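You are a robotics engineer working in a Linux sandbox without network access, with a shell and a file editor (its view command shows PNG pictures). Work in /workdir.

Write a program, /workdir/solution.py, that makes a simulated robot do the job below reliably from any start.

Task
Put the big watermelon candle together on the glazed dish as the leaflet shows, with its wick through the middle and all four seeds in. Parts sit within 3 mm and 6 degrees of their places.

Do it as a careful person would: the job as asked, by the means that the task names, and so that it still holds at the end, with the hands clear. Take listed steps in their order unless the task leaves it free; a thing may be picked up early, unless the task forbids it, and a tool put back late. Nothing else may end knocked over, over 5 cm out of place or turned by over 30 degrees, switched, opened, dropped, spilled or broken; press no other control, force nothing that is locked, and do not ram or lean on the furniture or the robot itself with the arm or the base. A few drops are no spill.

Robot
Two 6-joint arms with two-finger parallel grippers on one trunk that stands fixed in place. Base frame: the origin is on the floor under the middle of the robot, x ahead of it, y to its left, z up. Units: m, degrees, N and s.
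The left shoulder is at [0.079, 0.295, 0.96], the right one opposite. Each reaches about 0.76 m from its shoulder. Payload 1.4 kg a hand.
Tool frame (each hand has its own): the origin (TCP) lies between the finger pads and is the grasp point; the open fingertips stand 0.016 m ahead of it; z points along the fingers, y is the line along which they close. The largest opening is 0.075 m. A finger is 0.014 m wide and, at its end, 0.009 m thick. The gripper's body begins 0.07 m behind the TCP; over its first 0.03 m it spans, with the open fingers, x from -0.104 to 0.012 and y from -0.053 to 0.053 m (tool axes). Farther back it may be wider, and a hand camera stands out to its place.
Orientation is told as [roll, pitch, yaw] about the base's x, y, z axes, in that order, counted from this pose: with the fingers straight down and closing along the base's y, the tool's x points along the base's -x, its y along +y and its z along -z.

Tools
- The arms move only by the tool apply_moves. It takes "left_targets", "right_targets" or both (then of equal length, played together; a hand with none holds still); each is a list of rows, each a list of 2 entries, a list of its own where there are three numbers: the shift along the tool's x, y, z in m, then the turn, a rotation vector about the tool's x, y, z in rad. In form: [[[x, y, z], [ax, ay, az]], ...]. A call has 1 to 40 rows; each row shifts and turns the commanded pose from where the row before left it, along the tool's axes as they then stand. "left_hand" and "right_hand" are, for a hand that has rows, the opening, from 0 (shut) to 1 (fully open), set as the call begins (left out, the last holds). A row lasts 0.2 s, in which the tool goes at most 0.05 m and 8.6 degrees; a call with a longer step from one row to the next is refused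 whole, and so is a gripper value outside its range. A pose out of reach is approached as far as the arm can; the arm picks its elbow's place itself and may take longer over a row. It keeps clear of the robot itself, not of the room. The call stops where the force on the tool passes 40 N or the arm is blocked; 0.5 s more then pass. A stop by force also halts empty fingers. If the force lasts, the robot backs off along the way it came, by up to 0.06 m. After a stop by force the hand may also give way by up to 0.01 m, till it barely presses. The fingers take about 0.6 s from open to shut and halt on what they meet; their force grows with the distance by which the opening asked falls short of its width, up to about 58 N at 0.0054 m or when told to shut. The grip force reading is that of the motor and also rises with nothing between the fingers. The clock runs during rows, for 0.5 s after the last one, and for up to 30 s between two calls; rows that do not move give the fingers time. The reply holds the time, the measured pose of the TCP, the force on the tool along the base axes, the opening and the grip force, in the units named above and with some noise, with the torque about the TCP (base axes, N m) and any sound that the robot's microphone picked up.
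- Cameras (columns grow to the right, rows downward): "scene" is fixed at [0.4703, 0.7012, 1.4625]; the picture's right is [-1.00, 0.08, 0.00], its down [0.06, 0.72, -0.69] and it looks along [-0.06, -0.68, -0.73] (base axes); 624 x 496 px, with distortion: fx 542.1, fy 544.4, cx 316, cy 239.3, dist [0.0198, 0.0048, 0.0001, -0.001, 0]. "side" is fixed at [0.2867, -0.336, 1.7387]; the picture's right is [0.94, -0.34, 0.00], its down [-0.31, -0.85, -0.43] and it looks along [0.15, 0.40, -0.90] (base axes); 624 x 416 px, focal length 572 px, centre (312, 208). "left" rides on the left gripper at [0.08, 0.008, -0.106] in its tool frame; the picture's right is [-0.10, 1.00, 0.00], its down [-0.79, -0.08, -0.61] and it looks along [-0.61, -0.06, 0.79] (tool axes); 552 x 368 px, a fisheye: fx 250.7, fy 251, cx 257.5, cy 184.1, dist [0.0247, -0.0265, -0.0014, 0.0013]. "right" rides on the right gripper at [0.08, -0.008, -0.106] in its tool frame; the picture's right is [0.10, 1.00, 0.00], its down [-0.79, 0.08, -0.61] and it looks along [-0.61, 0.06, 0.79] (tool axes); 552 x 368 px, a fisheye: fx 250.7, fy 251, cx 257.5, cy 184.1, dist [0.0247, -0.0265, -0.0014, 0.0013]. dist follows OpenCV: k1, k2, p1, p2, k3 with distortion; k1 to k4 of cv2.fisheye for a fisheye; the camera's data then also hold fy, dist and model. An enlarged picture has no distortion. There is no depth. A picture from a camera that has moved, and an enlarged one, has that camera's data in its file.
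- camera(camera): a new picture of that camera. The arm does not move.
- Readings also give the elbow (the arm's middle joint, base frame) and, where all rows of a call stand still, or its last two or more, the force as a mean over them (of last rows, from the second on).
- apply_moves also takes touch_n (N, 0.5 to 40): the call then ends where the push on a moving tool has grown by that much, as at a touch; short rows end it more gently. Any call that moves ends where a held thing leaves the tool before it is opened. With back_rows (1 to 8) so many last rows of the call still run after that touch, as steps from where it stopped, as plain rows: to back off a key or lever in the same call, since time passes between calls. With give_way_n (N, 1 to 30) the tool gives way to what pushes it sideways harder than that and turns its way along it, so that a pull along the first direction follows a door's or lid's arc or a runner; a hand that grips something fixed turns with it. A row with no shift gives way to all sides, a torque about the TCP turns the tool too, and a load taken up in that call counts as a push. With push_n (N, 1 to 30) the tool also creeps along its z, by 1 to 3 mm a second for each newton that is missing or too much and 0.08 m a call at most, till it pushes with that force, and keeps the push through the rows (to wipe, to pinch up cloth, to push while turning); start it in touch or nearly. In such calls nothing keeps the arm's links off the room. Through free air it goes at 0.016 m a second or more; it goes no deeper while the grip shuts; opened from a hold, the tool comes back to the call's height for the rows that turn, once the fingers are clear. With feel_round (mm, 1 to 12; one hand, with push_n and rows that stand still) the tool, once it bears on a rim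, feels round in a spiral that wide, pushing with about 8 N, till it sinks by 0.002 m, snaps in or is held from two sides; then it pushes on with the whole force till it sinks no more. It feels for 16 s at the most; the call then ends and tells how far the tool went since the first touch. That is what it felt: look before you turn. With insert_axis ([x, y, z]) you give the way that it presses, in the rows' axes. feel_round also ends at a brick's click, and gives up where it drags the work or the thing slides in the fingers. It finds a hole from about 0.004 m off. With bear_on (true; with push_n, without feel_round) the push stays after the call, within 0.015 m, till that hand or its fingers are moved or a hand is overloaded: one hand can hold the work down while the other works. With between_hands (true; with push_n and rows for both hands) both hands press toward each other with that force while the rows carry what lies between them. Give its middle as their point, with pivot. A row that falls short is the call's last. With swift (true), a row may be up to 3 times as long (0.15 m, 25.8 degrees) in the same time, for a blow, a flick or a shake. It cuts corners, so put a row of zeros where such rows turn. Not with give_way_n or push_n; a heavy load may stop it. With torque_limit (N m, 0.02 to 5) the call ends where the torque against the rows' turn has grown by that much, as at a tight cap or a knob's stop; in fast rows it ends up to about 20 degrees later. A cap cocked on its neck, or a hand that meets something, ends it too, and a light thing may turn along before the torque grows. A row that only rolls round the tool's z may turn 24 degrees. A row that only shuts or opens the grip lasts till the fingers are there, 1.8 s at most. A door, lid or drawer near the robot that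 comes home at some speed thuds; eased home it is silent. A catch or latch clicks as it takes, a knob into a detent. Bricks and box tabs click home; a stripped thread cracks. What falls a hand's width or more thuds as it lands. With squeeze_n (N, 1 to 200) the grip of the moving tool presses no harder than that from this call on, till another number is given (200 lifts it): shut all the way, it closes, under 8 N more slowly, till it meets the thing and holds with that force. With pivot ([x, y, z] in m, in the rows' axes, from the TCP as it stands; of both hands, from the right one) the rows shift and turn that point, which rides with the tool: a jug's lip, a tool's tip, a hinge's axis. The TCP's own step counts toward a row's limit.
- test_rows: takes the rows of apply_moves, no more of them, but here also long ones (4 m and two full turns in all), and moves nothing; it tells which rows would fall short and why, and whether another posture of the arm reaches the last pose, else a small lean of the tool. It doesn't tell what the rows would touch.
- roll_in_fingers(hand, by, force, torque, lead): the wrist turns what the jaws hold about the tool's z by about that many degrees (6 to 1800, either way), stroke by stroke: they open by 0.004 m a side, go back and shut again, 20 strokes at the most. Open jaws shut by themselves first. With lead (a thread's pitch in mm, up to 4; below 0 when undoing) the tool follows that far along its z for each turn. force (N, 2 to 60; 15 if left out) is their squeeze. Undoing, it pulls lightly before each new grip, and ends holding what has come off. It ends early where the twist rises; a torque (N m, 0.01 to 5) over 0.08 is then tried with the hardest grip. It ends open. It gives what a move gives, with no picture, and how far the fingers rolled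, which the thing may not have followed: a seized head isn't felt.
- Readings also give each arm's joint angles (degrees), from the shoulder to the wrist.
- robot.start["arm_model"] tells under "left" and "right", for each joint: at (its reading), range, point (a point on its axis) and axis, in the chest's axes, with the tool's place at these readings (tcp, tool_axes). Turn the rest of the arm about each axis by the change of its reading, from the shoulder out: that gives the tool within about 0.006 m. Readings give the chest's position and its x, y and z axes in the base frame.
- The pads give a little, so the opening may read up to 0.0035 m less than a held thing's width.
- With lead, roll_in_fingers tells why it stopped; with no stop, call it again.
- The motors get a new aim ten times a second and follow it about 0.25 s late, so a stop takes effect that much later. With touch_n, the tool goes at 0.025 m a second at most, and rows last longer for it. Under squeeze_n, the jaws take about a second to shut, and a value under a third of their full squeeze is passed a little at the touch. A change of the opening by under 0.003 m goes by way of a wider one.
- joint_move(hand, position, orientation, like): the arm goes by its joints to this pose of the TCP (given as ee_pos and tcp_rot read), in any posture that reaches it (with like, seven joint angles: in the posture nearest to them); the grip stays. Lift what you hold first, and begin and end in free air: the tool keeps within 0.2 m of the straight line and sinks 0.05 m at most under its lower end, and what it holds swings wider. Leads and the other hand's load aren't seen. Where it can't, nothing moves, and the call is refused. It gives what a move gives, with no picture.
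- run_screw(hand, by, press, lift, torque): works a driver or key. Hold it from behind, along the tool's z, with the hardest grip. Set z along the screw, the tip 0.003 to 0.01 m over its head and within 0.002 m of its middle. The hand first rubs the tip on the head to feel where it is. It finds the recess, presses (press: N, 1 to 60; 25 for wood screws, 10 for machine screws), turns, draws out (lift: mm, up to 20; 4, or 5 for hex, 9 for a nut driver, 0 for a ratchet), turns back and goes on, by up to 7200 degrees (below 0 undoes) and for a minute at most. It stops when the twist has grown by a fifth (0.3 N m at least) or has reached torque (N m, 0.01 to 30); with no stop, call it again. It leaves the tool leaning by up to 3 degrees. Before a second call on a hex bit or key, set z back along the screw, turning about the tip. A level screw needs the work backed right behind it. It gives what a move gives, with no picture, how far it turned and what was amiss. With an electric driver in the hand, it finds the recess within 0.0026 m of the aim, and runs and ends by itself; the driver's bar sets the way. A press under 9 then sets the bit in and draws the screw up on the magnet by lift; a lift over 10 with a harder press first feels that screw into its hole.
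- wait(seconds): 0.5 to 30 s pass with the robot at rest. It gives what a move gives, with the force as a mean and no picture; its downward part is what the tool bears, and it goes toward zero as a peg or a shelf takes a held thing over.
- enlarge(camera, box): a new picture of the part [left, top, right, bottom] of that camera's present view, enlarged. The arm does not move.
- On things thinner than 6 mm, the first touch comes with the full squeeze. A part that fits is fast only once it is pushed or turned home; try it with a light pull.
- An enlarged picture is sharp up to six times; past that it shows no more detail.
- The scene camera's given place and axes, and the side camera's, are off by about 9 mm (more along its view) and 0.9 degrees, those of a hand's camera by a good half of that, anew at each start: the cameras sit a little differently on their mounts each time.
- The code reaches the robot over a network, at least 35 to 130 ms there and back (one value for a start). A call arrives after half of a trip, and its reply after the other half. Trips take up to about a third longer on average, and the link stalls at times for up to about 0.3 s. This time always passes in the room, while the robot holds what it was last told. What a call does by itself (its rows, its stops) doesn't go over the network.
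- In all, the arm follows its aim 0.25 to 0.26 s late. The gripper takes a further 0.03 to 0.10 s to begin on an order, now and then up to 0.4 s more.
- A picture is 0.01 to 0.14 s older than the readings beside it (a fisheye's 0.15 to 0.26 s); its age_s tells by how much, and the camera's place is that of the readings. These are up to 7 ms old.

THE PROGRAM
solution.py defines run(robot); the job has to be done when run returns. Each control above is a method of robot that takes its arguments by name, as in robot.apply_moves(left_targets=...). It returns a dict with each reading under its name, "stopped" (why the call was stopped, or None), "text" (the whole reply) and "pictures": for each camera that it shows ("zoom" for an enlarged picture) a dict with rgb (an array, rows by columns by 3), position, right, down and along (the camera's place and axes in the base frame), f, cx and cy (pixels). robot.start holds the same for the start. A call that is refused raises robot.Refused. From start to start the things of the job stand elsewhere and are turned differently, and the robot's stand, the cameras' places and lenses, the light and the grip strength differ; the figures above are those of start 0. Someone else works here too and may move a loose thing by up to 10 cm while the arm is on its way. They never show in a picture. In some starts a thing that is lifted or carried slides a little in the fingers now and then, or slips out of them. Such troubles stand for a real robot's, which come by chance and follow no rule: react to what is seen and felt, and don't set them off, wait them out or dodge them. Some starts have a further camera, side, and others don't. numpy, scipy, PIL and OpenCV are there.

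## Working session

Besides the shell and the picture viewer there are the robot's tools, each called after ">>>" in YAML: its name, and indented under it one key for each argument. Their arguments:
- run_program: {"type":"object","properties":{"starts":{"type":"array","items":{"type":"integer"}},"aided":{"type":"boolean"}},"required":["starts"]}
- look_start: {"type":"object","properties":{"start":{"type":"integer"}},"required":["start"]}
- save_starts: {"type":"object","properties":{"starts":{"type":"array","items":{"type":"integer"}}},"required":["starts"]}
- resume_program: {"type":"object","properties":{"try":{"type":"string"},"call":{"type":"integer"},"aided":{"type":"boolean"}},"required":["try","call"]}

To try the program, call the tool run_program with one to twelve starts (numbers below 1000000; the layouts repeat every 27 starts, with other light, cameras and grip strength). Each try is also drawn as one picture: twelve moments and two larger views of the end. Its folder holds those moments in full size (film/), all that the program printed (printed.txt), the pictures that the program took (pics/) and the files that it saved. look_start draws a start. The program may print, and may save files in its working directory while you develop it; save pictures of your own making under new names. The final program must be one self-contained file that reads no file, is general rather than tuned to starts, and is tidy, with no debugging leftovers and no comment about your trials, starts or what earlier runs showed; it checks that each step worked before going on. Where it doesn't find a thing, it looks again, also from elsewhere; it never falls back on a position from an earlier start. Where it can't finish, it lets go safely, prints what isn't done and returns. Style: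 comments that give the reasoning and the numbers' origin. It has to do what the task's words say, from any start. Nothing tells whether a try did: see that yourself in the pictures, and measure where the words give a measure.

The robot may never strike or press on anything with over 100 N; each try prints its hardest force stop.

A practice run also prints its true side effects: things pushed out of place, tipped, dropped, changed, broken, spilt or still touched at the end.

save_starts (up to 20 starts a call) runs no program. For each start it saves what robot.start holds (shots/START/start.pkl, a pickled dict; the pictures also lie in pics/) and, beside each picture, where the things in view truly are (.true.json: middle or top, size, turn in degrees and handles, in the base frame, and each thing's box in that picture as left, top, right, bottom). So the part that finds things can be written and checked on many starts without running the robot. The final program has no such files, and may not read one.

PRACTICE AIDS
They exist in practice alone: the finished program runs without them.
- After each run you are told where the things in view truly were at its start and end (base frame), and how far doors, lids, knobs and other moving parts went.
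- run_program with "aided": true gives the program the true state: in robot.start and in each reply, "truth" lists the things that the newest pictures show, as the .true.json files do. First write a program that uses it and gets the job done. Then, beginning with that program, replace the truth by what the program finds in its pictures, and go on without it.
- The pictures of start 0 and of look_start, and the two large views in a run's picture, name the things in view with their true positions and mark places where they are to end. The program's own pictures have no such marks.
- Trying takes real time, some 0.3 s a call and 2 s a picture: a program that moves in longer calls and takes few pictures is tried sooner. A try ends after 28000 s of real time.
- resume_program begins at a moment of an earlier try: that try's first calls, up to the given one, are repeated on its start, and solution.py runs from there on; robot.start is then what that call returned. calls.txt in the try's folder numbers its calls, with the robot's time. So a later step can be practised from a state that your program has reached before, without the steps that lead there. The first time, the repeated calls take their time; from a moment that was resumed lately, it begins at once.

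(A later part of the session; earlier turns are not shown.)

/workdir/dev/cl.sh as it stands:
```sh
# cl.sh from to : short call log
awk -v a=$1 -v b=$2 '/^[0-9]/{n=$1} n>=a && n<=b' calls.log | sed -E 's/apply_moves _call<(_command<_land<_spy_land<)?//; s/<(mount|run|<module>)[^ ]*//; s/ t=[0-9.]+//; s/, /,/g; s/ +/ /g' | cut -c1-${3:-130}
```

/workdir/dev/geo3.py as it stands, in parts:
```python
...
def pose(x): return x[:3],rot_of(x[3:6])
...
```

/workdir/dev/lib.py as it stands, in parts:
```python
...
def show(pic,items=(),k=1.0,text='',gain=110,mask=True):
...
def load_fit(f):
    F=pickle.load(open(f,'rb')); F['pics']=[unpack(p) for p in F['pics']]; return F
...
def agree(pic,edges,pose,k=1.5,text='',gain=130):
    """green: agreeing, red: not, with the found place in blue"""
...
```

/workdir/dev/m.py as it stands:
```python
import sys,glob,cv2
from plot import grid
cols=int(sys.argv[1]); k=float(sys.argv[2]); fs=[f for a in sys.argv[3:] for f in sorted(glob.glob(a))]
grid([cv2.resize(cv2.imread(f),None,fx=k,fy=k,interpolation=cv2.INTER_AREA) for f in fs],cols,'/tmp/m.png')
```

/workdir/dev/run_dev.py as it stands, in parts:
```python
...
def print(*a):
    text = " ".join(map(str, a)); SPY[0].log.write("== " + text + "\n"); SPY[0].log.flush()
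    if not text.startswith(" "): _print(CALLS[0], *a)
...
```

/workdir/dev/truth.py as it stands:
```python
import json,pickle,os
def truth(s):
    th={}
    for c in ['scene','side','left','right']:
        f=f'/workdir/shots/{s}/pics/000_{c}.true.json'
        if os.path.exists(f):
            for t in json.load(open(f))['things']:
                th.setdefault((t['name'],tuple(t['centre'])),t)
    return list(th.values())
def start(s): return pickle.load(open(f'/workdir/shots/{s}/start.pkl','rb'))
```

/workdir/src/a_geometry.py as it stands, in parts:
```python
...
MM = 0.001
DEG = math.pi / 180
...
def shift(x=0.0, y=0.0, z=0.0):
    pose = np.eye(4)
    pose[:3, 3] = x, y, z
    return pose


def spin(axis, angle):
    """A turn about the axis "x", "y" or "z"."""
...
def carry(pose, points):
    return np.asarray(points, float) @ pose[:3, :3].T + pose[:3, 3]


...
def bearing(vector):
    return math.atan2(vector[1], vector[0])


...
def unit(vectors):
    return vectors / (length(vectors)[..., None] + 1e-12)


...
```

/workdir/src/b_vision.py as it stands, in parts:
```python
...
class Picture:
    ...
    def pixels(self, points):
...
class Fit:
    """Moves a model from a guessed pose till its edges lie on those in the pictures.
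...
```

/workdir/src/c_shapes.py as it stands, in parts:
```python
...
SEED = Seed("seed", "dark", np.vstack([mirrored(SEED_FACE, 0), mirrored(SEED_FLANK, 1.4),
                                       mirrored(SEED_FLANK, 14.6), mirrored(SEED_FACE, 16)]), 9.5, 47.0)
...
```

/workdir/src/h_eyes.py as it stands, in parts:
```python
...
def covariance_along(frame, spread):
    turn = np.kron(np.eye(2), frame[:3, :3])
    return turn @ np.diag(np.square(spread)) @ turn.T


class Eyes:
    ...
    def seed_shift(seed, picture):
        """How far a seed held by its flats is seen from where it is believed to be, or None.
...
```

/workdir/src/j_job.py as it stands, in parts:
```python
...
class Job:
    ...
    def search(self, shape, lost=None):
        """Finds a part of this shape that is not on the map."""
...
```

View /workdir/runs/028_start22/film.png

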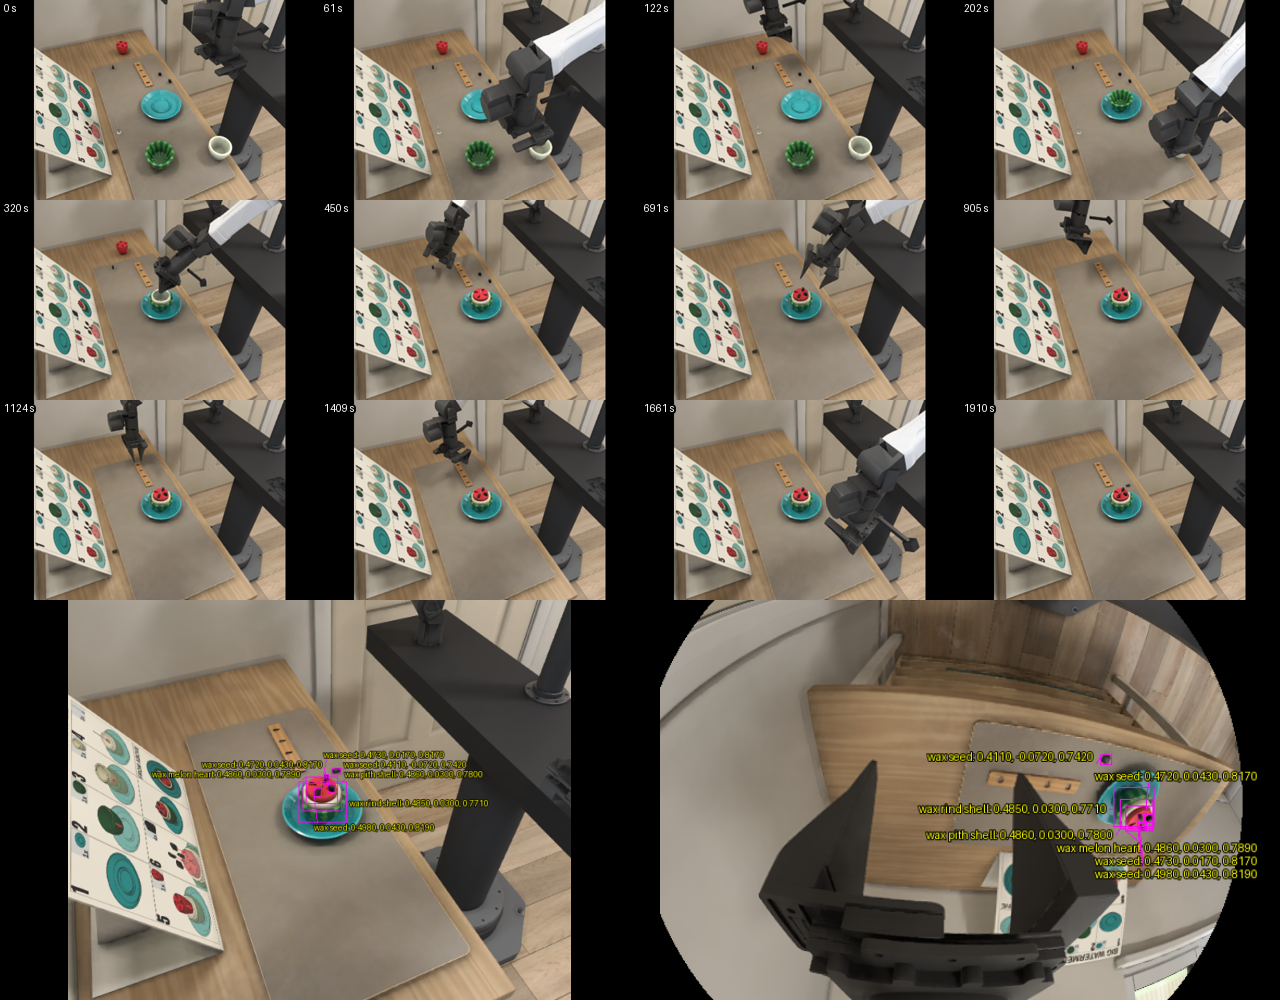

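```bash
cd /workdir/runs/028_start22; sh ../../dev/cl.sh 262 292 150; ls fit_02[6-9]*.jpg fit_0[34]*.jpg | tr '\n' ' '; grep -E "^02(7|8|9)" fits.log
```

```text
262 enlarge zoom<_close_in<take<move_one<_spy_move<advance 
263 open_to<take<move_one<_spy_move<advance right n=3 p=[0.597,-0.2828,0.7617] F=[-1.9,0.2,-0.3] w=0.0076 g=37.1 
264 step<rise right n=13 p=[0.5949,-0.2835,0.7816] F=[1.4,-0.8,-0.6] w=0.0076 g=37.1 
 turn 0.0 -2.3 0.0 2.0 0.0 0.0 miss -0.09 -0.02 0.00 0.35 0.00 -0.01 mm [-1.4 -0.7 0. ]
265 enlarge zoom<take<move_one<_spy_move<advance<_spy_advance 
266 glide<_travel right n=9 p=[0.5868,-0.2826,0.8603] F=[6.9,-0.8,0.7] w=0.0076 g=35.8 
 turn -0.0 -6.3 -4.9 11.2 0.1 0.1 miss 0.05 -0.19 -0.33 0.07 0.15 0.10 mm [1.5 0.8 3.4]
267 glide<_travel right n=20 p=[0.5176,0.0567,0.8553] F=[-3.8,-3.9,-1.6] w=0.0075 g=37.5 
 turn 39.7 0.1 2.2 -21.9 -24.0 -63.6 miss 0.02 0.38 -0.06 0.32 -0.06 0.12 mm [-1.3 -1.1 -3.8]
268 glide<_travel right n=10 p=[0.4994,0.0434,0.8487] F=[3.5,2.4,-0.2] w=0.0075 g=36.6 
 turn -0.0 -8.9 18.3 -10.1 0.1 -0.1 miss 0.02 0.50 -0.94 0.67 0.10 0.11 mm [ 0.4 0.8 -0.2]
269 enlarge zoom<_line_up<put<move_one<_spy_move<advance 
270 step<settle right n=10 p=[0.5023,0.0413,0.8466] F=[0.9,-0.2,-0.3] w=0.0075 g=37.5 
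 turn 0.0 0.8 -0.9 0.0 -1.2 0.0 miss -0.08 -0.29 0.48 0.04 0.25 -0.01 mm [-1.4 -1.2 -0.1]
271 step<settle right n=13 p=[0.5018,0.0405,0.8438] F=[-4.2,-3.4,-0.9] w=0.0075 g=36.5 
 turn 0.0 0.7 0.7 0.0 0.0 0.7 miss 0.01 -0.03 0.54 0.03 0.03 0.02 mm [-2.2 -1.4 -2.8]
272 step<settle right n=12 p=[0.5031,0.0411,0.8457] F=[-2.3,-1.4,-1.5] w=0.0075 g=36.6 
 turn 0.0 0.0 0.7 0.0 0.0 0.0 miss -0.03 -0.04 0.27 -0.03 -0.01 -0.04 mm [-0.7 -0.9 -1.2]
273 step<settle right n=12 p=[0.5044,0.0424,0.8483] F=[-2.7,-1.2,0.1] w=0.0075 g=36.7 
 turn 0.0 0.0 0.7 0.0 0.0 -0.7 miss 0.02 -0.04 -0.13 0.02 -0.02 0.10 mm [0.4 0.4 1.1]
274 sink<_swing_in right n=10 p=[0.5033,0.0421,0.8391] F=[-2.1,-0.9,0.0] w=0.0075 g=36.8 
 turn 0.0 1.1 0.0 0.0 0.0 0.0 miss 0.04 -0.04 -0.11 -0.14 0.01 -0.00 mm [0.6 1. 1.1]
== short 3.0 [ 0.5 0.3 3. -1.1 -0.1 -0.1]
275 open_to<withdraw<let_go<put<move_one right n=3 p=[0.5034,0.0421,0.8392] F=[-1.4,-0.5,-0.8] w=0.0164 g=0.0 
276 step<rise right n=12 p=[0.503,0.0417,0.8542] F=[1.7,1.3,0.1] w=0.0164 g=0.1 
 turn 0.0 -1.7 0.0 1.1 0.0 0.2 miss 0.02 -0.04 0.08 -0.15 0.01 0.12 mm [0.2 0.3 0.1]
277 enlarge zoom<check_seats<move_one<_spy_move<advance<_spy_advance 
== seed None
278 open_to<views<check_seats<move_one<_spy_move right n=3 p=[0.5029,0.0418,0.8542] F=[2.6,2.1,-0.1] w=0.0748 g=0.1 
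279 glide<_travel right n=7 p=[0.505,0.043,0.8717] F=[5.2,3.3,0.6] w=0.0748 g=0.1 
 turn -0.0 -0.5 -2.5 2.9 0.1 -0.0 miss 0.01 -0.15 -0.06 -0.39 -0.04 0.03 mm [1.6 1.2 2.3]
280 glide<_travel right n=21 p=[0.4594,0.0154,0.9071] F=[1.1,1.2,1.0] w=0.0748 g=0.0 
 turn 8.4 -19.8 31.0 -9.5 -10.2 69.9 miss -0.01 -0.28 -0.08 -0.28 -0.22 0.08 mm [1.6 0.6 3.6]
281 camera look<look<check_seats<move_one<_spy_move<advance 
282 enlarge zoom<check_seats<move_one<_spy_move<advance<_spy_advance 
== seed None
283 glide<_travel right n=39 p=[0.4616,0.0186,0.9067] F=[-1.0,0.1,-0.6] w=0.0748 g=0.0 
 turn -11.5 -3.3 6.2 -3.4 6.0 -170.1 miss 0.07 -0.28 -0.01 -0.40 -0.11 -0.31 mm [1.5 1.3 3.3]
284 camera look<look<check_seats<move_one<_spy_move<advance 
285 enlarge zoom<check_seats<move_one<_spy_move<advance<_spy_advance 
== seed None
286 open_to<views<check_seats<move_one<_spy_move left n=3 p=[0.2817,0.3906,1.0015] F=[0.0,0.4,0.1] w=0.0749 g=0.0 
287 glide<_travel right n=27 p=[0.2789,-0.3712,1.0002] F=[-0.1,0.6,-0.3] w=0.0748 g=0.0 
 turn -50.8 -33.9 11.1 46.6 3.9 110.6 miss -0.02 -0.44 0.19 -0.19 0.16 0.07 mm [-0.1 0.4 0.7]
288 glide<_travel left n=28 p=[0.4633,0.0625,0.905] F=[0.3,1.0,-0.6] w=0.0749 g=0.0 
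 turn -56.2 25.7 1.0 -49.1 5.6 -64.7 miss 0.06 0.28 -0.01 -0.21 0.04 0.10 mm [ 0.7 0.3 -1.7]
289 camera look<look<check_seats<move_one<_spy_move<advance 
290 enlarge zoom<check_seats<move_one<_spy_move<advance<_spy_advance 
== seed None
== not in place: seed
291 joint_move take_aim<recover<advance<_spy_advance<build 
292 open_to<withdraw<recover<advance<_spy_advance left n=3 p=[0.4634,0.0625,0.905] F=[0.5,0.7,-1.0] w=0.0749 g=0.0 
fit_0262_0379_seed__refit.jpg fit_0262_0380_seed__refit.jpg fit_0262_0381_seed__refit.jpg fit_0262_0382_seed__refit.jpg fit_0262_0383_seed__refit.jpg fit_0262_0384_seed__refit.jpg fit_0265_0384_seed_shift.jpg fit_0269_0384_seed_shift.jpg fit_0269_0385_heart__refit.jpg fit_0277_0386_dish_seated_fit.jpg fit_0277_0387_heart_seated_fit.jpg fit_0277_0388_seed_seated_fit.jpg fit_0281_0389_dish_follow_dish.jpg fit_0282_0391_dish_seated_fit.jpg fit_0282_0392_heart_seated_fit.jpg fit_0282_0393_seed_seated_fit.jpg fit_0284_0394_dish_follow_dish.jpg fit_0285_0396_dish_seated_fit.jpg fit_0285_0397_heart_seated_fit.jpg fit_0285_0398_seed_seated_fit.jpg fit_0289_0399_dish_follow_dish.jpg fit_0290_0401_dish_seated_fit.jpg fit_0290_0402_heart_seated_fit.jpg fit_0290_0403_seed_seated_fit.jpg fit_0295_0404_dish_follow_dish.jpg fit_0296_0406_dish_seated_fit.jpg fit_0296_0407_pith_seated_fit.jpg fit_0296_0408_wick_seated_fit.jpg fit_0296_0409_dish_seated_fit.jpg fit_0296_0410_heart_seated_fit.jpg fit_0296_0411_seed_seated_fit.jpg fit_0296_0412_dish_seated_fit.jpg fit_0296_0413_heart_seated_fit.jpg fit_0296_0414_seed_seated_fit.jpg fit_0298_0415_dish_follow_dish.jpg fit_0300_0417_dish_follow_dish.jpg fit_0302_0419_dish_follow_dish.jpg fit_0304_0421_dish_follow_dish.jpg fit_0306_0423_dish_follow_dish.jpg fit_0307_0544_seed_recognise.jpg fit_0309_0545_dish_follow_dish.jpg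 fit_0310_0606_seed_recognise.jpg fit_0312_0607_dish_follow_dish.jpg fit_0313_0668_seed_recognise.jpg fit_0315_0669_dish_follow_dish.jpg fit_0316_0790_seed_recognise.jpg fit_0318_0791_dish_follow_dish.jpg fit_0319_0912_seed_recognise.jpg fit_0321_0913_dish_follow_dish.jpg fit_0322_0974_seed_recognise.jpg fit_0324_0975_dish_follow_dish.jpg fit_0325_1096_seed_recognise.jpg fit_0328_1097_dish_follow_dish.jpg fit_0329_1218_seed_recognise.jpg fit_0331_1219_dish_follow_dish.jpg fit_0332_1340_seed_recognise.jpg fit_0335_1341_dish_follow_dish.jpg fit_0336_1462_seed_recognise.jpg fit_0377_1481_dish_follow_dish.jpg fit_0378_1602_seed_recognise.jpg fit_0380_1603_dish_follow_dish.jpg fit_0381_1724_seed_recognise.jpg fit_0383_1725_dish_follow_dish.jpg fit_0384_1846_seed_recognise.jpg fit_0386_1847_dish_follow_dish.jpg fit_0387_1968_seed_recognise.jpg fit_0389_1969_dish_follow_dish.jpg fit_0390_2090_seed_recognise.jpg fit_0392_2091_dish_follow_dish.jpg fit_0393_2212_seed_recognise.jpg fit_0395_2213_dish_follow_dish.jpg fit_0396_2226_seed_recognise.jpg fit_0401_2227_dish_follow_dish.jpg fit_0402_2229_seed__refit.jpg fit_0402_2230_seed__refit.jpg fit_0402_2231_seed__refit.jpg fit_0402_2232_seed__refit.jpg fit_0402_2233_seed__refit.jpg fit_0402_2234_seed__refit.jpg fit_0409_2235_dish_follow_dish.jpg fit_0410_2248_seed_recognise.jpg fit_0412_2249_dish_follow_dish.jpg fit_0413_2262_seed_recognise.jpg fit_0418_2263_dish_follow_dish.jpg fit_0419_2265_seed__refit.jpg fit_0419_2266_seed__refit.jpg fit_0419_2267_seed__refit.jpg fit_0419_2268_seed__refit.jpg fit_0419_2269_seed__refit.jpg fit_0419_2270_seed__refit.jpg fit_0426_2271_dish_follow_dish.jpg fit_0427_2284_seed_recognise.jpg fit_0429_2285_dish_follow_dish.jpg fit_0430_2298_seed_recognise.jpg fit_0435_2299_dish_follow_dish.jpg fit_0436_2301_seed__refit.jpg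 fit_0436_2302_seed__refit.jpg fit_0436_2303_seed__refit.jpg fit_0436_2304_seed__refit.jpg fit_0436_2305_seed__refit.jpg fit_0436_2306_seed__refit.jpg fit_0439_2307_seed__refit.jpg fit_0439_2308_seed__refit.jpg fit_0439_2309_seed__refit.jpg fit_0439_2310_seed__refit.jpg fit_0439_2311_seed__refit.jpg fit_0439_2312_seed__refit.jpg fit_0447_2313_dish_follow_dish.jpg fit_0448_2320_seed_recognise.jpg fit_0450_2321_dish_follow_dish.jpg fit_0451_2334_seed_recognise.jpg fit_0456_2335_dish_follow_dish.jpg fit_0457_2337_seed__refit.jpg fit_0457_2338_seed__refit.jpg fit_0457_2339_seed__refit.jpg fit_0457_2340_seed__refit.jpg fit_0457_2341_seed__refit.jpg fit_0457_2342_seed__refit.jpg fit_0460_2343_seed__refit.jpg fit_0469_2344_dish_follow_dish.jpg fit_0470_2349_seed_recognise.jpg fit_0475_2350_dish_follow_dish.jpg fit_0476_2352_seed__refit.jpg fit_0476_2353_seed__refit.jpg fit_0476_2354_seed__refit.jpg fit_0476_2355_seed__refit.jpg fit_0476_2356_seed__refit.jpg fit_0476_2357_seed__refit.jpg fit_0479_2358_seed__refit.jpg fit_0479_2359_seed__refit.jpg fit_0479_2360_seed__refit.jpg fit_0479_2361_seed__refit.jpg fit_0479_2362_seed__refit.jpg fit_0479_2363_seed__refit.jpg fit_0489_2364_dish_follow_dish.jpg fit_0490_2377_seed_recognise.jpg fit_0492_2378_dish_follow_dish.jpg fit_0493_2391_seed_recognise.jpg fit_0495_2392_dish_follow_dish.jpg fit_0497_2394_dish_follow_dish.jpg fit_0499_2396_dish_follow_dish.jpg 0277_0386_dish_seated_fit check_seats sup 0.86 n 7 moved [ 2.7 -1.8  0.  -0.1 -0.1  0. ] at [486.1  22.8 739. ]
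0277_0387_heart_seated_fit check_seats sup 0.87 n 95 moved [1.8 0.8 0.  0.1 0.1 0.1] at [483.2  23.3 761.8]
0277_0388_seed_seated_fit check_seats sup 0.21 n 92 moved [-6.4 -3.6 -0.1  0.  -0.   7.5] at [494.6  31.6 808.8]
0281_0389_dish_follow_dish look sup 0.96 n 85 moved [ 0.5 -2.1 -0.2  0.2 -0.2 -0. ] at [483.9  22.5 738.8]
0281_0390__take_bearings look sup 0.96 n 219 moved [ 0.2 -1.5  0.2 -0.   0.2  0.1] at [ 457.3  -80.5 1003.1]
0282_0391_dish_seated_fit check_seats sup 1.00 n 24 moved [ 0.8 -1.6 -0.1 -0.  -0.  -0. ] at [484.2  23.  738.9]
0282_0392_heart_seated_fit check_seats sup 0.79 n 112 moved [ 0.6  0.7  0.  -0.1  0.  -0. ] at [483.9  24.  761.8]
0282_0393_seed_seated_fit check_seats sup 0.58 n 71 moved [-3.9 -0.7 -0.   0.   0.  -2.4] at [497.7  35.2 808.9]
0284_0394_dish_follow_dish look sup 0.97 n 79 moved [ 1.8 -3.9 -0.3 -0.2 -0.1 -0. ] at [485.2  20.7 738.7]
0284_0395__take_bearings look sup 1.00 n 219 moved [ 0.2  0.8 -0.2 -0.2  0.1 -0.1] at [364.5  47.  991.6]
0285_0396_dish_seated_fit check_seats sup 1.00 n 19 moved [-0.1 -0.1 -0.2  0.  -0.1  0. ] at [485.1  20.5 738.8]
0285_0397_heart_seated_fit check_seats sup 0.96 n 130 moved [-0.2  0.7 -0.  -0.2  0.  -0.1] at [485.5  20.8 761.8]
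0285_0398_seed_seated_fit check_seats sup 0.34 n 71 moved [-1.5  1.8 -0.  -0.   0.  -0.8] at [501.7  34.7 808.8]
0289_0399_dish_follow_dish look sup 1.00 n 73 moved [-1.2  1.1 -0.4 -0.  -0.  -0. ] at [484.1  21.7 738.6]
0289_0400__take_bearings look sup 1.00 n 263 moved [-0.5  0.9 -0.6 -0.   0.1 -0.1] at [ 458.5  154.9 1001.9]
0290_0401_dish_seated_fit check_seats sup 1.00 n 21 moved [-0.7  0.4 -0.1  0.  -0.1 -0. ] at [484.5  21.1 738.9]
0290_0402_heart_seated_fit check_seats sup 0.94 n 112 moved [ 0.6  0.  -0.  -0.   0.  -0. ] at [486.   20.8 761.8]
0290_0403_seed_seated_fit check_seats sup 0.08 n 63 moved [ 1.5  2.1 -0.   0.  -0.   1.6] at [505.3  35.  808.8]
0295_0404_dish_follow_dish look sup 1.00 n 75 moved [ 0.8  0.5  0.3 -0.2 -0.1 -0. ] at [486.   21.1 739.3]
0295_0405__take_bearings look sup 1.00 n 245 moved [ 0.6  0.8  0.  -0.1 -0.1 -0.1] at [430.9 143.6 976.3]
0296_0406_dish_seated_fit check_seats sup 1.00 n 76 moved [ 0.7  0.5  0.2 -0.2 -0.2 -0. ] at [485.9  21.1 739.2]
0296_0407_pith_seated_fit check_seats sup 0.81 n 94 moved [-0.3 -0.8 -0.  -0.   0.   0. ] at [486.   20.4 755.3]
0296_0408_wick_seated_fit check_seats sup 1.00 n 14 moved [ 0.2  1.3 -0.  -0.   0.   0. ] at [485.8  21.4 761.3]
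0296_0409_dish_seated_fit check_seats sup 1.00 n 76 moved [-0.   0.   0.1 -0.  -0.  -0. ] at [485.2  20.7 739.1]
0296_0410_heart_seated_fit check_seats sup 0.79 n 131 moved [-0.1  0.6 -0.   0.1  0.1  0.1] at [485.6  20.6 761.8]
0296_0411_seed_seated_fit check_seats sup 0.94 n 67 moved [-0.  -0.6  0.   0.   0.  -0.2] at [472.9   8.2 808.8]
0296_0412_dish_seated_fit check_seats sup 1.00 n 76 moved [-0.  0.  0. -0.  0. -0.] at [485.2  20.7 739. ]
0296_0413_heart_seated_fit check_seats sup 0.79 n 127 moved [-0.1  0.1 -0.   0.1  0.1 -0. ] at [485.5  20.7 761.8]
0296_0414_seed_seated_fit check_seats sup 0.89 n 76 moved [-0.5 -0.9 -0.  -0.   0.   2.1] at [472.7  33.2 808.8]
0298_0415_dish_follow_dish look sup 1.00 n 71 moved [-0.5  0.5  0.1 -0.2  0.  -0. ] at [484.7  21.2 739.1]
0298_0416__take_bearings look sup 1.00 n 229 moved [-0.2  0.5  0.  -0.   0.  -0.1] at [440.7 166.2 967.3]
```

```bash
cd /workdir/runs/028_start22; python3 ../../dev/m.py 4 0.6 'fit_0262_0384*.jpg' 'fit_0265*.jpg' 'fit_0269*.jpg' 'fit_0277_0388*.jpg' 'fit_0282_0393*.jpg' 'fit_0285_0398*.jpg' 'fit_0290_0403*.jpg' 'fit_0396*.jpg' 'fit_0413*.jpg' 'fit_0430*.jpg' 'fit_0439_2312*.jpg'; grep -E "^02(5[1-9]|6)" fits.log
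```

```text
0251_0368_dish_seated_fit check_seats sup 0.00 n 0 moved [0. 0. 0. 0. 0. 0.] at [488.   23.9 739. ]
0251_0369_heart_seated_fit check_seats sup 0.93 n 105 moved [-4.6 -1.5 -0.   0.1 -0.3  0.4] at [486.   21.8 761.8]
0251_0370_seed_seated_fit check_seats sup 0.96 n 75 moved [ 4.1  3.   0.1 -0.   0.1  0.1] at [473.3  10.1 808.8]
0257_0371_dish_follow_dish look sup 0.86 n 44 moved [-4.6  0.7  0.2 -0.5 -0.   0. ] at [483.4  24.6 739.2]
0257_0372__take_bearings look sup 0.86 n 242 moved [-0.1 -0.9 -0.5  0.1  0.2  0.1] at [ 569.8 -406.9  837.7]
0258_0373_seed__refit _close_in sup 0.70 n 134 moved [-0.4 -2.   0.1 -0.1 -0.3 -2.3] at [ 597.9 -290.5  739. ]
0258_0374_seed__refit _close_in sup 0.70 n 134 moved [-0.4 -2.   0.1 -0.2 -0.3 -2.1] at [ 597.9 -290.6  739. ]
0258_0375_seed__refit _close_in sup 0.68 n 134 moved [-2.  -2.1  0.1 -0.2 -0.3 -1.4] at [ 597.9 -290.6  739. ]
0258_0376_seed__refit _close_in sup 0.67 n 132 moved [-0.4 -3.7  0.  -0.2 -0.2 -1.7] at [ 597.9 -290.5  739. ]
0258_0377_seed__refit _close_in sup 0.71 n 134 moved [ 1.3 -2.   0.1 -0.2 -0.3 -2.3] at [ 597.9 -290.6  739. ]
0258_0378_seed__refit _close_in sup 0.58 n 133 moved [-0.4 -0.6  0.1  0.7 -0.1 -0.2] at [ 597.9 -290.8  739.1]
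0262_0379_seed__refit _close_in sup 0.70 n 132 moved [ 0.2 -0.   0.6 -0.3 -0.  -0.6] at [ 598.1 -290.6  739.7]
0262_0380_seed__refit _close_in sup 0.70 n 132 moved [ 0.2 -0.   0.6 -0.3 -0.  -0.5] at [ 598.1 -290.6  739.7]
0262_0381_seed__refit _close_in sup 0.70 n 132 moved [-0.5  0.2  0.5 -0.3 -0.  -0.3] at [ 598.2 -290.4  739.6]
0262_0382_seed__refit _close_in sup 0.68 n 132 moved [ 0.4 -0.4  0.4 -0.3 -0.  -0.2] at [ 598.3 -290.1  739.4]
0262_0383_seed__refit _close_in sup 0.71 n 132 moved [ 1.  -0.3  0.8 -0.2 -0.  -0.3] at [ 598.  -290.9  739.8]
0262_0384_seed__refit _close_in sup 0.72 n 132 moved [ 0.1  0.2  0.9 -0.3 -0.1 -0.6] at [ 598.  -291.2  740. ]
0265_0384_seed_shift -0.4
0269_0384_seed_shift 3.1
0269_0385_heart__refit _line_up sup 0.93 n 107 moved [ 3.7 -1.8  0.1 -0.1  0.1  0.2] at [485.2  20.7 761.9]
```

View /tmp/m.png

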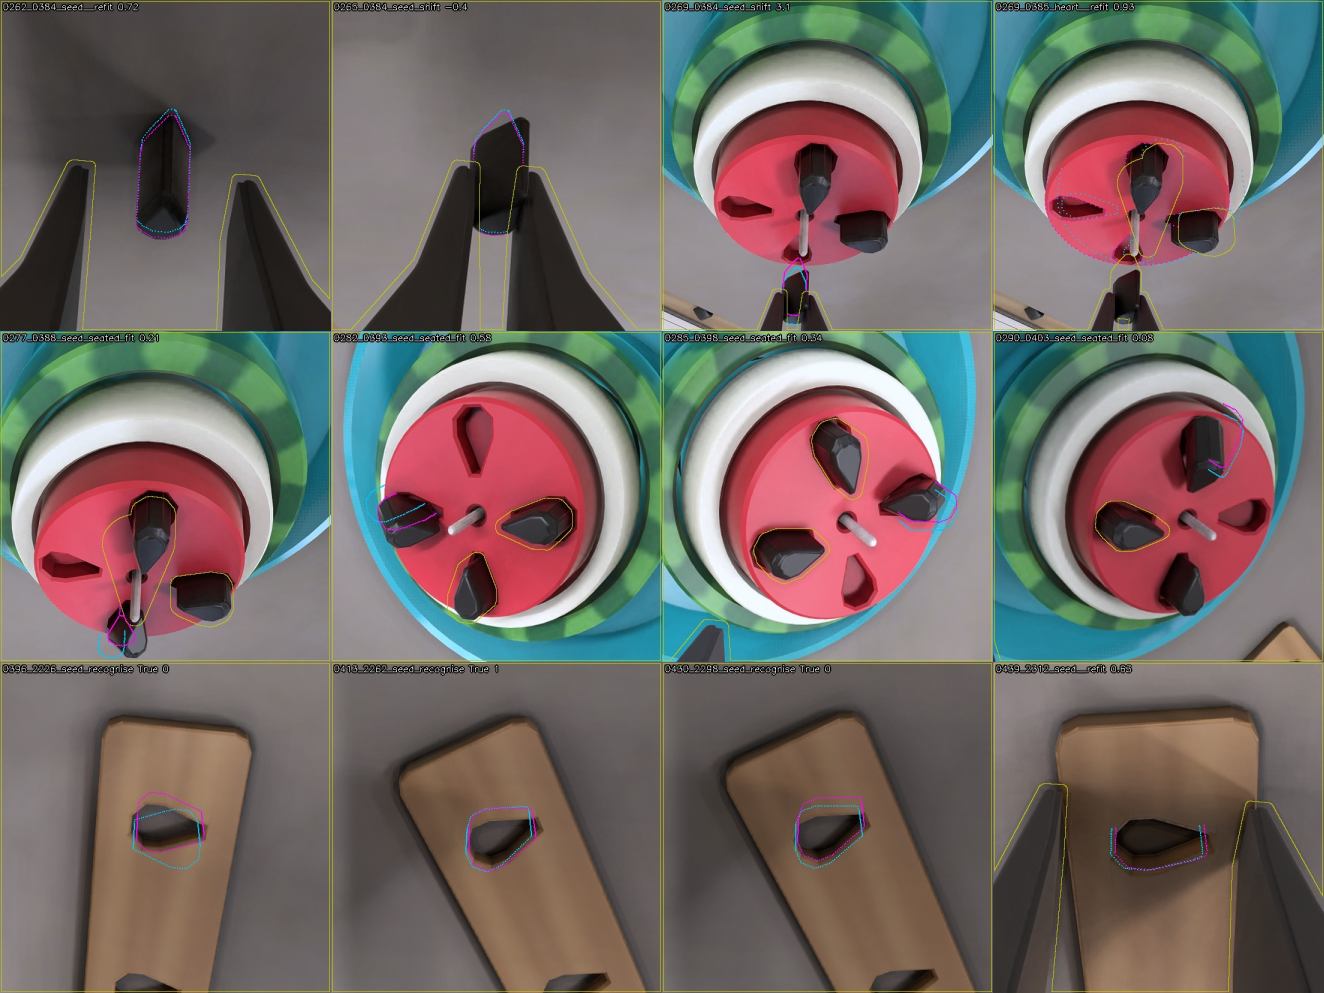

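```bash
cd /workdir/runs; python3 - <<'E'
import glob,re
for d in sorted(glob.glob('02[3-8]_*')):
    try: L=open(d+'/calls.log').read().split('\n')
    except: continue
    cur=None; out=[]
    for l in L:
        if l.startswith('== move'): cur=l.split()[-1]
        m=re.search(r'open_to<take<.* (left|right) n=3 .* w=([\d.]+) g=([\d.]+)',l)
        if m and cur=='seed' and float(m[3])>5: out.append(f"{l.split()[0]}{m[1][0]}:{float(m[2])*1000:.1f}/{float(m[3]):.0f}")
    print(d,' '.join(out))
E
```

```text
023_start1 188r:7.0/36 219r:7.1/38 242r:6.8/35 266r:7.2/40
023_start24 200r:7.2/36 236l:7.1/46 264l:7.1/30 288r:7.2/35
023_start3 200r:6.8/36 223l:6.9/44 250r:7.1/34 301l:7.0/35
023_start5 264r:7.3/35 291r:6.9/36 313r:7.2/43 339l:7.4/34 365r:7.0/43
023_start6 229r:7.4/28 253r:7.3/32 277r:7.1/34 303r:7.3/27
024_start14 223r:7.0/27 249l:7.0/29 288r:7.0/48 318r:6.8/47
024_start15 193r:7.4/27 218l:6.9/47 245r:6.9/48 272r:6.9/48
024_start22 
024_start25 220r:7.4/44 281l:7.1/27 306r:7.1/35 330l:7.4/33 363r:7.1/35 419r:10.3/28 445l:7.1/30
024_start26 
024_start9 307r:7.1/37 331r:7.0/45 353r:7.3/36 382l:7.3/31 406l:7.2/34 425l:7.3/37 447l:7.1/36
025_start22 229l:7.1/35 255r:7.1/43 281r:7.1/34
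025_start26 198l:7.1/49 227r:7.2/28 256r:7.0/47 282l:6.8/46 308l:0.1/45 336l:13.5/28 361l:7.2/29
026_start0 236r:7.3/27 271r:6.9/46 296l:7.2/31 322r:7.0/46 346l:7.0/46 373r:13.8/28 398l:7.0/47
026_start2 
026_start22 232l:7.3/30 259r:7.0/34 282r:7.4/33 305l:12.7/26 357r:0.2/22 380r:7.2/41 399r:13.3/32 444r:7.2/32 466r:13.4/31 489l:7.1/34
026_start4 184r:7.3/28 214r:6.9/47 240r:7.1/28 290l:7.1/47
027_start2 
028_start0 222r:7.2/28 250r:7.0/48 276l:7.3/28 300r:7.2/28 325l:7.0/47 358r:13.4/28 381l:7.3/47
028_start2 231l:7.0/46 260r:7.3/29 285r:6.9/48 312r:13.6/28 337r:7.0/48
028_start22 213l:7.3/32 237r:7.2/33 263r:7.6/37 440r:0.1/23 462r:0.0/27 481r:0.1/39 720l:13.1/31
028_start4 209l:7.3/28 244l:7.4/28 269r:7.1/47 294r:6.9/46 341l:7.2/45
```

```bash
cd /workdir/runs/028_start22; sh ../../dev/cl.sh 251 263 150; cat ../../dev/lib.py
```

```text
251 enlarge zoom<check_seats<move_one<_spy_move<advance<_spy_advance 
== seed ('0.96',array([ 0.8, 0.9, 0. ,-0. , 0.1, 0.1]))
== move seed
252 joint_move take_aim<take<move_one<_spy_move<advance<_spy_advance 
253 open_to<take<move_one<_spy_move<advance right n=3 p=[0.4645,0.0092,0.8529] F=[1.6,0.5,-0.3] w=0.0238 g=0.0 
254 glide<_travel right n=10 p=[0.4336,-0.0139,0.8543] F=[1.7,2.1,0.3] w=0.0238 g=0.1 
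 turn 0.0 -9.8 17.0 -7.3 -0.1 -0.0 miss -0.02 0.08 -0.51 0.28 0.07 0.04 mm [1.2 0.9 1.7]
255 glide<_travel right n=19 p=[0.5917,-0.2807,0.7985] F=[4.7,-0.7,-0.6] w=0.0238 g=0.0 
 turn -39.3 28.5 -39.6 24.2 25.1 64.7 miss 0.05 -0.00 -0.08 0.13 -0.01 0.05 mm [-0.1 0.4 0.4]
256 glide<_travel right n=7 p=[0.5981,-0.2809,0.7835] F=[-3.0,0.9,-1.3] w=0.0238 g=0.0 
 turn -0.0 3.0 -2.5 -0.6 0.0 -0.1 miss -0.06 -0.16 0.31 -0.54 0.23 -0.08 mm [1.3 0.1 0.3]
257 camera look<look<_close_in<take<move_one<_spy_move 
258 enlarge zoom<_close_in<take<move_one<_spy_move<advance 
259 step<settle right n=13 p=[0.597,-0.2841,0.783] F=[0.1,-0.5,-0.5] w=0.0238 g=0.1 
 turn 0.0 0.0 0.0 0.0 -1.1 -2.2 miss -0.00 -0.02 -0.02 -0.09 -0.22 -0.12 mm [ 0.4 -0.6 0.2]
260 step<settle right n=19 p=[0.598,-0.2826,0.7626] F=[2.1,0.4,0.5] w=0.0238 g=0.1 
 turn 0.0 0.0 5.1 -5.8 0.7 0.0 miss -0.01 -0.23 0.22 -0.44 0.22 0.04 mm [1.6 0.5 1.4]
261 step<settle right n=12 p=[0.5968,-0.2828,0.7615] F=[-1.7,-0.3,-0.6] w=0.0238 g=0.1 
 turn 0.0 0.0 0.7 0.0 -0.7 -0.7 miss 0.08 -0.01 -0.07 0.01 -0.02 0.07 mm [0.4 0.6 0.4]
262 enlarge zoom<_close_in<take<move_one<_spy_move<advance 
263 open_to<take<move_one<_spy_move<advance right n=3 p=[0.597,-0.2828,0.7617] F=[-1.9,0.2,-0.3] w=0.0076 g=37.1 
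import glob,pickle,sys
for f in sorted(glob.glob('/workdir/src/[a-y]_*.py')): exec(compile(open(f).read(),f,'exec'))
from plot import grid,panel
from truth import truth
np.set_printoptions(precision=2,suppress=True,linewidth=200)
U6=np.array([MM]*3+[DEG]*3)
def show(pic,items=(),k=1.0,text='',gain=110,mask=True):
    im=np.clip(pic.colours[...,::-1]*gain,0,255).astype(np.uint8).copy()
    if mask: im[(cv2.dilate(pic.hidden,np.ones((3,3)))>0)&(pic.hidden==0)]=(0,255,255)
    im=cv2.resize(im,None,fx=k,fy=k,interpolation=cv2.INTER_CUBIC if k>1 else cv2.INTER_AREA)
    for edges,pose in items:
        for e in edges(carry(inverse(pose),pic.eye)):
            uv=pic.pixels(carry(pose,e.points))
            if len(uv):
                for u in uv[pic.sees(uv)]*k: im[max(0,int(u[1]-.5)):int(u[1]+1.5),max(0,int(u[0]-.5)):int(u[0]+1.5)]=(255,0,255)
    cv2.putText(im,text,(4,14),0,.45,(255,255,255),1); return im
def unpack(d):
    p=Picture.__new__(Picture); p.__dict__.update(d); p.colours=cv2.imdecode(d['colours'],-1).astype(np.float32)/100; p.hidden=cv2.imdecode(d['hidden'],-1); g=p.colours[...,1]; p.burnt=cv2.imdecode(d['burnt'],-1) if 'burnt' in d else (g>.96*g.max()).astype(np.uint8); return p
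def pack(p): return dict(p.__dict__, colours=cv2.imencode(".png", np.clip(p.colours * 100 + .5, 0, 255).astype(np.uint8))[1], hidden=cv2.imencode(".png", p.hidden)[1], burnt=cv2.imencode(".png", p.burnt)[1])
SH={'rind':RIND,'pith':PITH,'heart':HEART,'wick':WICK,'seed':SEED,'dish':DISH}
def load_survey(f):
    S=pickle.load(open(f,'rb')); T=list({(t['name'],tuple(t['centre'])):t for t in S['truth']}.values())
    d=S['board']+DISH_ON_BOARD-[t['centre'] for t in T if 'dish' in t['name']][0]; d[2]=0
    return [unpack(p) for p in S['pics']],Room(S['board']),T,d
def load_fit(f):
    F=pickle.load(open(f,'rb')); F['pics']=[unpack(p) for p in F['pics']]; return F
def load_ck(f):
    class U(pickle.Unpickler):
        def persistent_load(s,k): return None if k=='robot' else globals()[k]
    return U(open(f,'rb')).load()
def agree(pic,edges,pose,k=1.5,text='',gain=130):
    """green: agreeing, red: not, with the found place in blue"""
    im=show(pic,(),k,text,gain); scale=pic.scale_at(pose[:3,3]); px=max(2.5,.55*MM*scale)
    for e in edges(carry(inverse(pose),pic.eye)):
        if not len(e.points): continue
        pts,n,pl,fd=find_edges(pic,pose,e,px); uv=pic.pixels(carry(pose,pts))
        for u,nn,p,f in zip(uv,n,pl,fd):
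            ok=f and abs((p-u)@nn)<.48*px
            cv2.circle(im,tuple((u*k).astype(int).tolist()),1,(0,255,0) if ok else (0,0,255),-1)
            if f and not ok: cv2.circle(im,tuple((p*k).astype(int).tolist()),1,(255,0,0),-1)
    return im
```

```bash
cd /workdir/dev; cat truth.py | head -30; cat > /tmp/a.py <<'E'
import sys; sys.path.insert(0,'/workdir/dev')
from lib import *
R='/workdir/runs/028_start22/'
ims=[]
for f in ['fit_0258_0373_seed__refit','fit_0262_0379_seed__refit','fit_0265_0384_seed_shift']:
    F=load_fit(R+f+'.pkl'); p=F['pics'][0]
    print(f, bearing(F['pose'][:,0])/DEG, F['pose'][:3,3], 'cam right', bearing(p.pose[:,0])/DEG, [t for t in F['truth'] if 'seed' in t['name'] and abs(t['centre'][1]+.282)<.02])
    c=p.pixels(carry(F['pose'],SEED.middle)).astype(int)
    p2=p; im=agree(p,SEED.edges,F['pose'],2,gain=260); 
    ims.append(im[max(0,2*c[1]-300):2*c[1]+300,2*c[0]-220:2*c[0]+220])
h=min(i.shape[0] for i in ims); cv2.imwrite('/tmp/m.png',np.hstack([i[:h] for i in ims]))
E
OMP_NUM_THREADS=1 python3 /tmp/a.py; grep -n "seed_recognise" -c ../runs/028_start22/fits.log; ls ../runs/028_start22/fit_01[6-9]*seed_rec* ../runs/028_start22/fit_02[0-5]*seed_rec*
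```

```text
import json,pickle,os
def truth(s):
    th={}
    for c in ['scene','side','left','right']:
        f=f'/workdir/shots/{s}/pics/000_{c}.true.json'
        if os.path.exists(f):
            for t in json.load(open(f))['things']:
                th.setdefault((t['name'],tuple(t['centre'])),t)
    return list(th.values())
def start(s): return pickle.load(open(f'/workdir/shots/{s}/start.pkl','rb'))
fit_0258_0373_seed__refit -111.36482783553316 [ 0.6  -0.29  0.74] cam right 165.43070354740252 [{'name': 'wax seed', 'centre': [0.599, -0.282, 0.747], 'size': [0.015, 0.008, 0.016], 'yaw': 71.0, 'tilt': 0, 'foot_top_z': [0.739, 0.755]}]
fit_0262_0379_seed__refit -111.94794443009145 [ 0.6  -0.29  0.74] cam right 163.20998467914146 [{'name': 'wax seed', 'centre': [0.599, -0.282, 0.747], 'size': [0.015, 0.008, 0.016], 'yaw': 71.0, 'tilt': 0, 'foot_top_z': [0.739, 0.755]}]
fit_0265_0384_seed_shift -111.36069906020408 [ 0.6  -0.29  0.76] cam right 163.17131304512327 [{'name': 'wax seed', 'centre': [0.596, -0.281, 0.767], 'size': [0.015, 0.008, 0.016], 'yaw': 48.0, 'tilt': 0, 'foot_top_z': [0.759, 0.775]}]
0
../runs/028_start22/fit_0185_0108_seed_recognise.jpg
../runs/028_start22/fit_0185_0108_seed_recognise.pkl
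../runs/028_start22/fit_0188_0230_seed_recognise.jpg
../runs/028_start22/fit_0188_0230_seed_recognise.pkl
../runs/028_start22/fit_0193_0244_seed_recognise.jpg
../runs/028_start22/fit_0193_0244_seed_recognise.pkl
../runs/028_start22/fit_0198_0354_seed_recognise.jpg
../runs/028_start22/fit_0198_0354_seed_recognise.pklls: cannot access '../runs/028_start22/fit_02[0-5]*seed_rec*': No such file or directory
```

View /tmp/m.png

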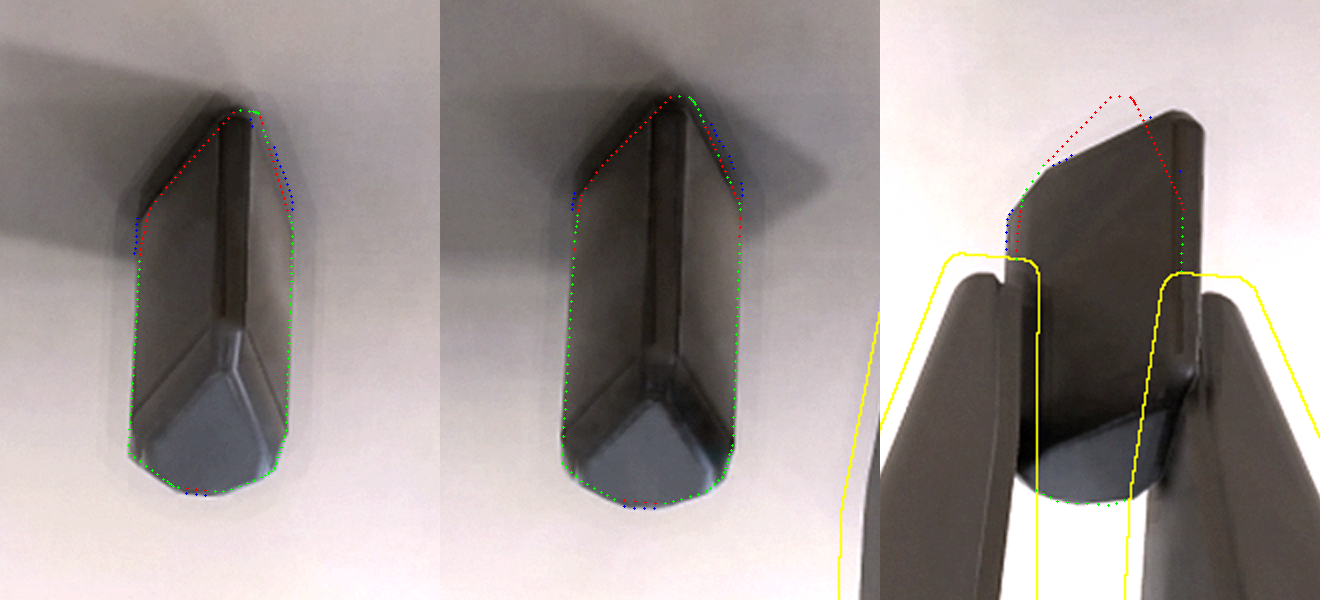

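```bash
cd /workdir/dev; cat > /tmp/a.py <<'E'
import sys,re; sys.path.insert(0,'/workdir/dev')
from lib import *
ims=[];files=[]
for d in sorted(glob.glob('/workdir/runs/02[3-8]_*')):
    try: L=open(d+'/calls.log').read().split('\n')
    except: continue
    calls={int(l.split()[0]) for l in L if 'enlarge zoom<take<' in l}
    for f in sorted(glob.glob(d+'/fit_*seed_shift.pkl')):
        if int(f.split('fit_')[1][:4]) in calls: files.append(f)
print(len(files)); pickle.dump(files,open('/tmp/taken.pkl','wb'))
for f in files[::-1][:48]:
    F=load_fit(f); p=F['pics'][0]
    c=p.pixels(carry(F['pose'],SEED.middle)).astype(int)
    im=show(p,(),1,gain=200,mask=False)[max(0,c[1]-150):c[1]+150,max(0,c[0]-90):c[0]+90]
    im=cv2.resize(im,(108,180),interpolation=cv2.INTER_AREA); cv2.putText(im,f.split('/')[-2][1:3]+'.'+f.split('start')[1].split('/')[0]+' '+f.split('fit_')[1][1:4],(2,10),0,.4,(0,0,255),1); ims.append(im)
cv2.imwrite('/tmp/m.png',np.vstack([np.hstack(ims[i:i+12]) for i in range(0,48,12)]))
E
OMP_NUM_THREADS=1 python3 /tmp/a.py
```

```text
79
```

View /tmp/m.png

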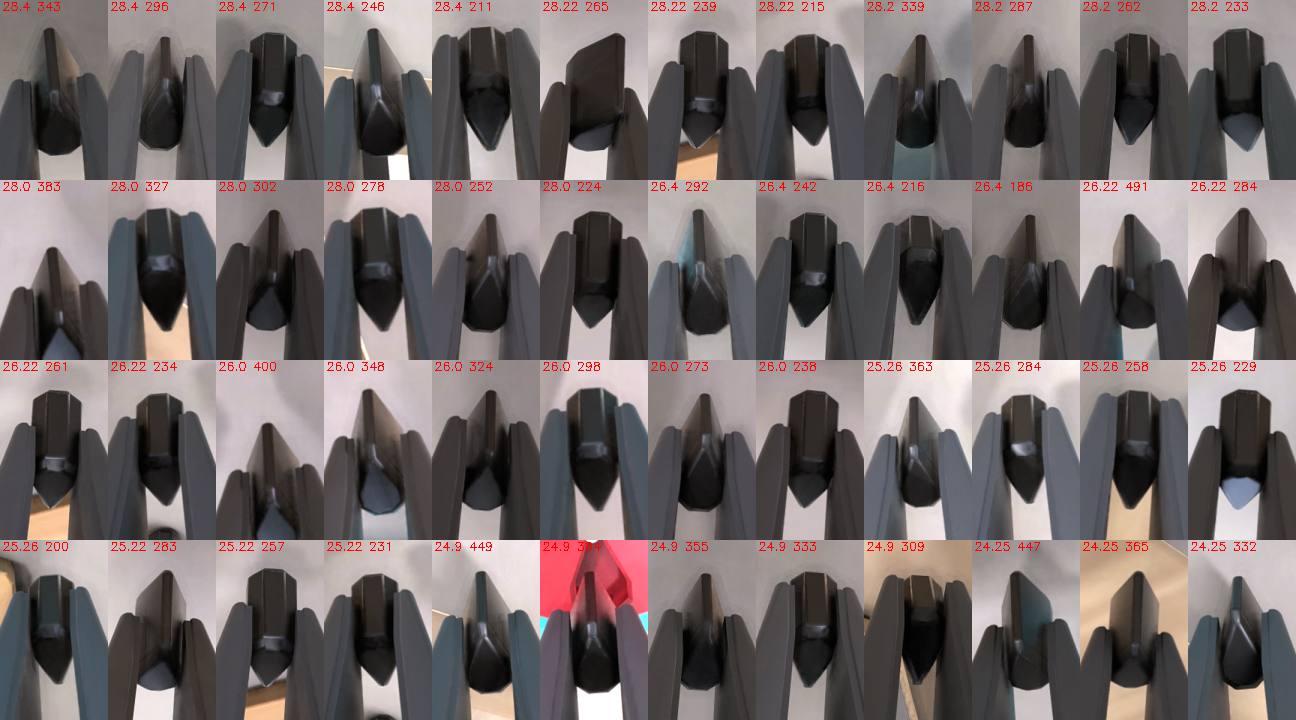

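```bash
cd /workdir/dev; cat > /tmp/a.py <<'E'
import sys,re; sys.path.insert(0,'/workdir/dev')
from lib import *
files=pickle.load(open('/tmp/taken.pkl','rb'))
out=[]
for f in files[::-1]:
    F=load_fit(f); p=F['pics'][0]; pose=F['pose']
    sup=[]
    for a in (0,21.5,-21.5):
        g=pose@shift(*SEED.FLATS)@spin('z',a*DEG)@shift(*-SEED.FLATS)
        fit=Fit([p],SEED.edges,g,covariance_along(pose,[1*MM,.4*MM,.5*MM,.5*DEG,1*DEG,1*DEG]),1.5*MM)
        sup.append((fit.support,fit.seen))
    view=unit(p.eye-pose[:3,3])@pose[:3,0]
    out.append((sup[0][0]-max(sup[1][0],sup[2][0]),f.split('/')[-2]+' '+f.split('fit_')[1][:4],'tip' if view>0 else 'back',' '.join(f'{s:.2f}/{n}' for s,n in sup)))
for o in sorted(out)[:22]: print(f'{o[0]:.2f}',*o[1:])
print(np.median([o[0] for o in out]))
E
OMP_NUM_THREADS=1 python3 /tmp/a.py
```

```text
-0.64 028_start22 0265 tip 0.36/75 0.33/75 1.00/61
-0.11 024_start15 0195 tip 0.44/93 0.56/45 0.42/52
-0.11 024_start9 0384 tip 0.53/94 0.64/47 0.55/53
0.02 028_start4 0296 tip 0.58/86 0.34/59 0.56/34
0.03 024_start15 0247 tip 0.62/88 0.37/46 0.60/50
0.04 026_start0 0348 tip 0.49/91 0.46/57 0.31/54
0.07 028_start0 0302 tip 0.47/93 0.38/50 0.40/50
0.10 023_start6 0279 tip 0.57/89 0.35/46 0.47/55
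0.10 023_start6 0231 tip 0.48/91 0.32/44 0.38/55
0.11 024_start15 0220 tip 0.51/90 0.40/53 0.26/47
0.12 024_start15 0274 tip 0.74/96 0.47/66 0.62/71
0.12 024_start9 0355 tip 0.60/85 0.48/42 0.41/49
0.13 023_start1 0268 tip 0.56/95 0.43/51 0.37/51
0.16 023_start24 0290 tip 0.60/88 0.27/49 0.44/54
0.16 024_start14 0290 tip 0.62/94 0.46/57 0.45/55
0.17 026_start0 0324 tip 0.44/91 0.09/43 0.27/44
0.18 024_start9 0449 tip 0.62/91 0.37/52 0.43/46
0.18 028_start0 0383 tip 0.28/102 0.08/92 0.10/87
0.19 023_start5 0367 tip 0.55/97 0.36/59 0.34/58
0.19 025_start22 0257 back 0.95/64 0.76/58 0.68/59
0.20 028_start2 0339 tip 0.59/96 0.38/55 0.40/58
0.20 023_start5 0293 tip 0.67/88 0.47/36 0.38/42
0.3042328042328042
```

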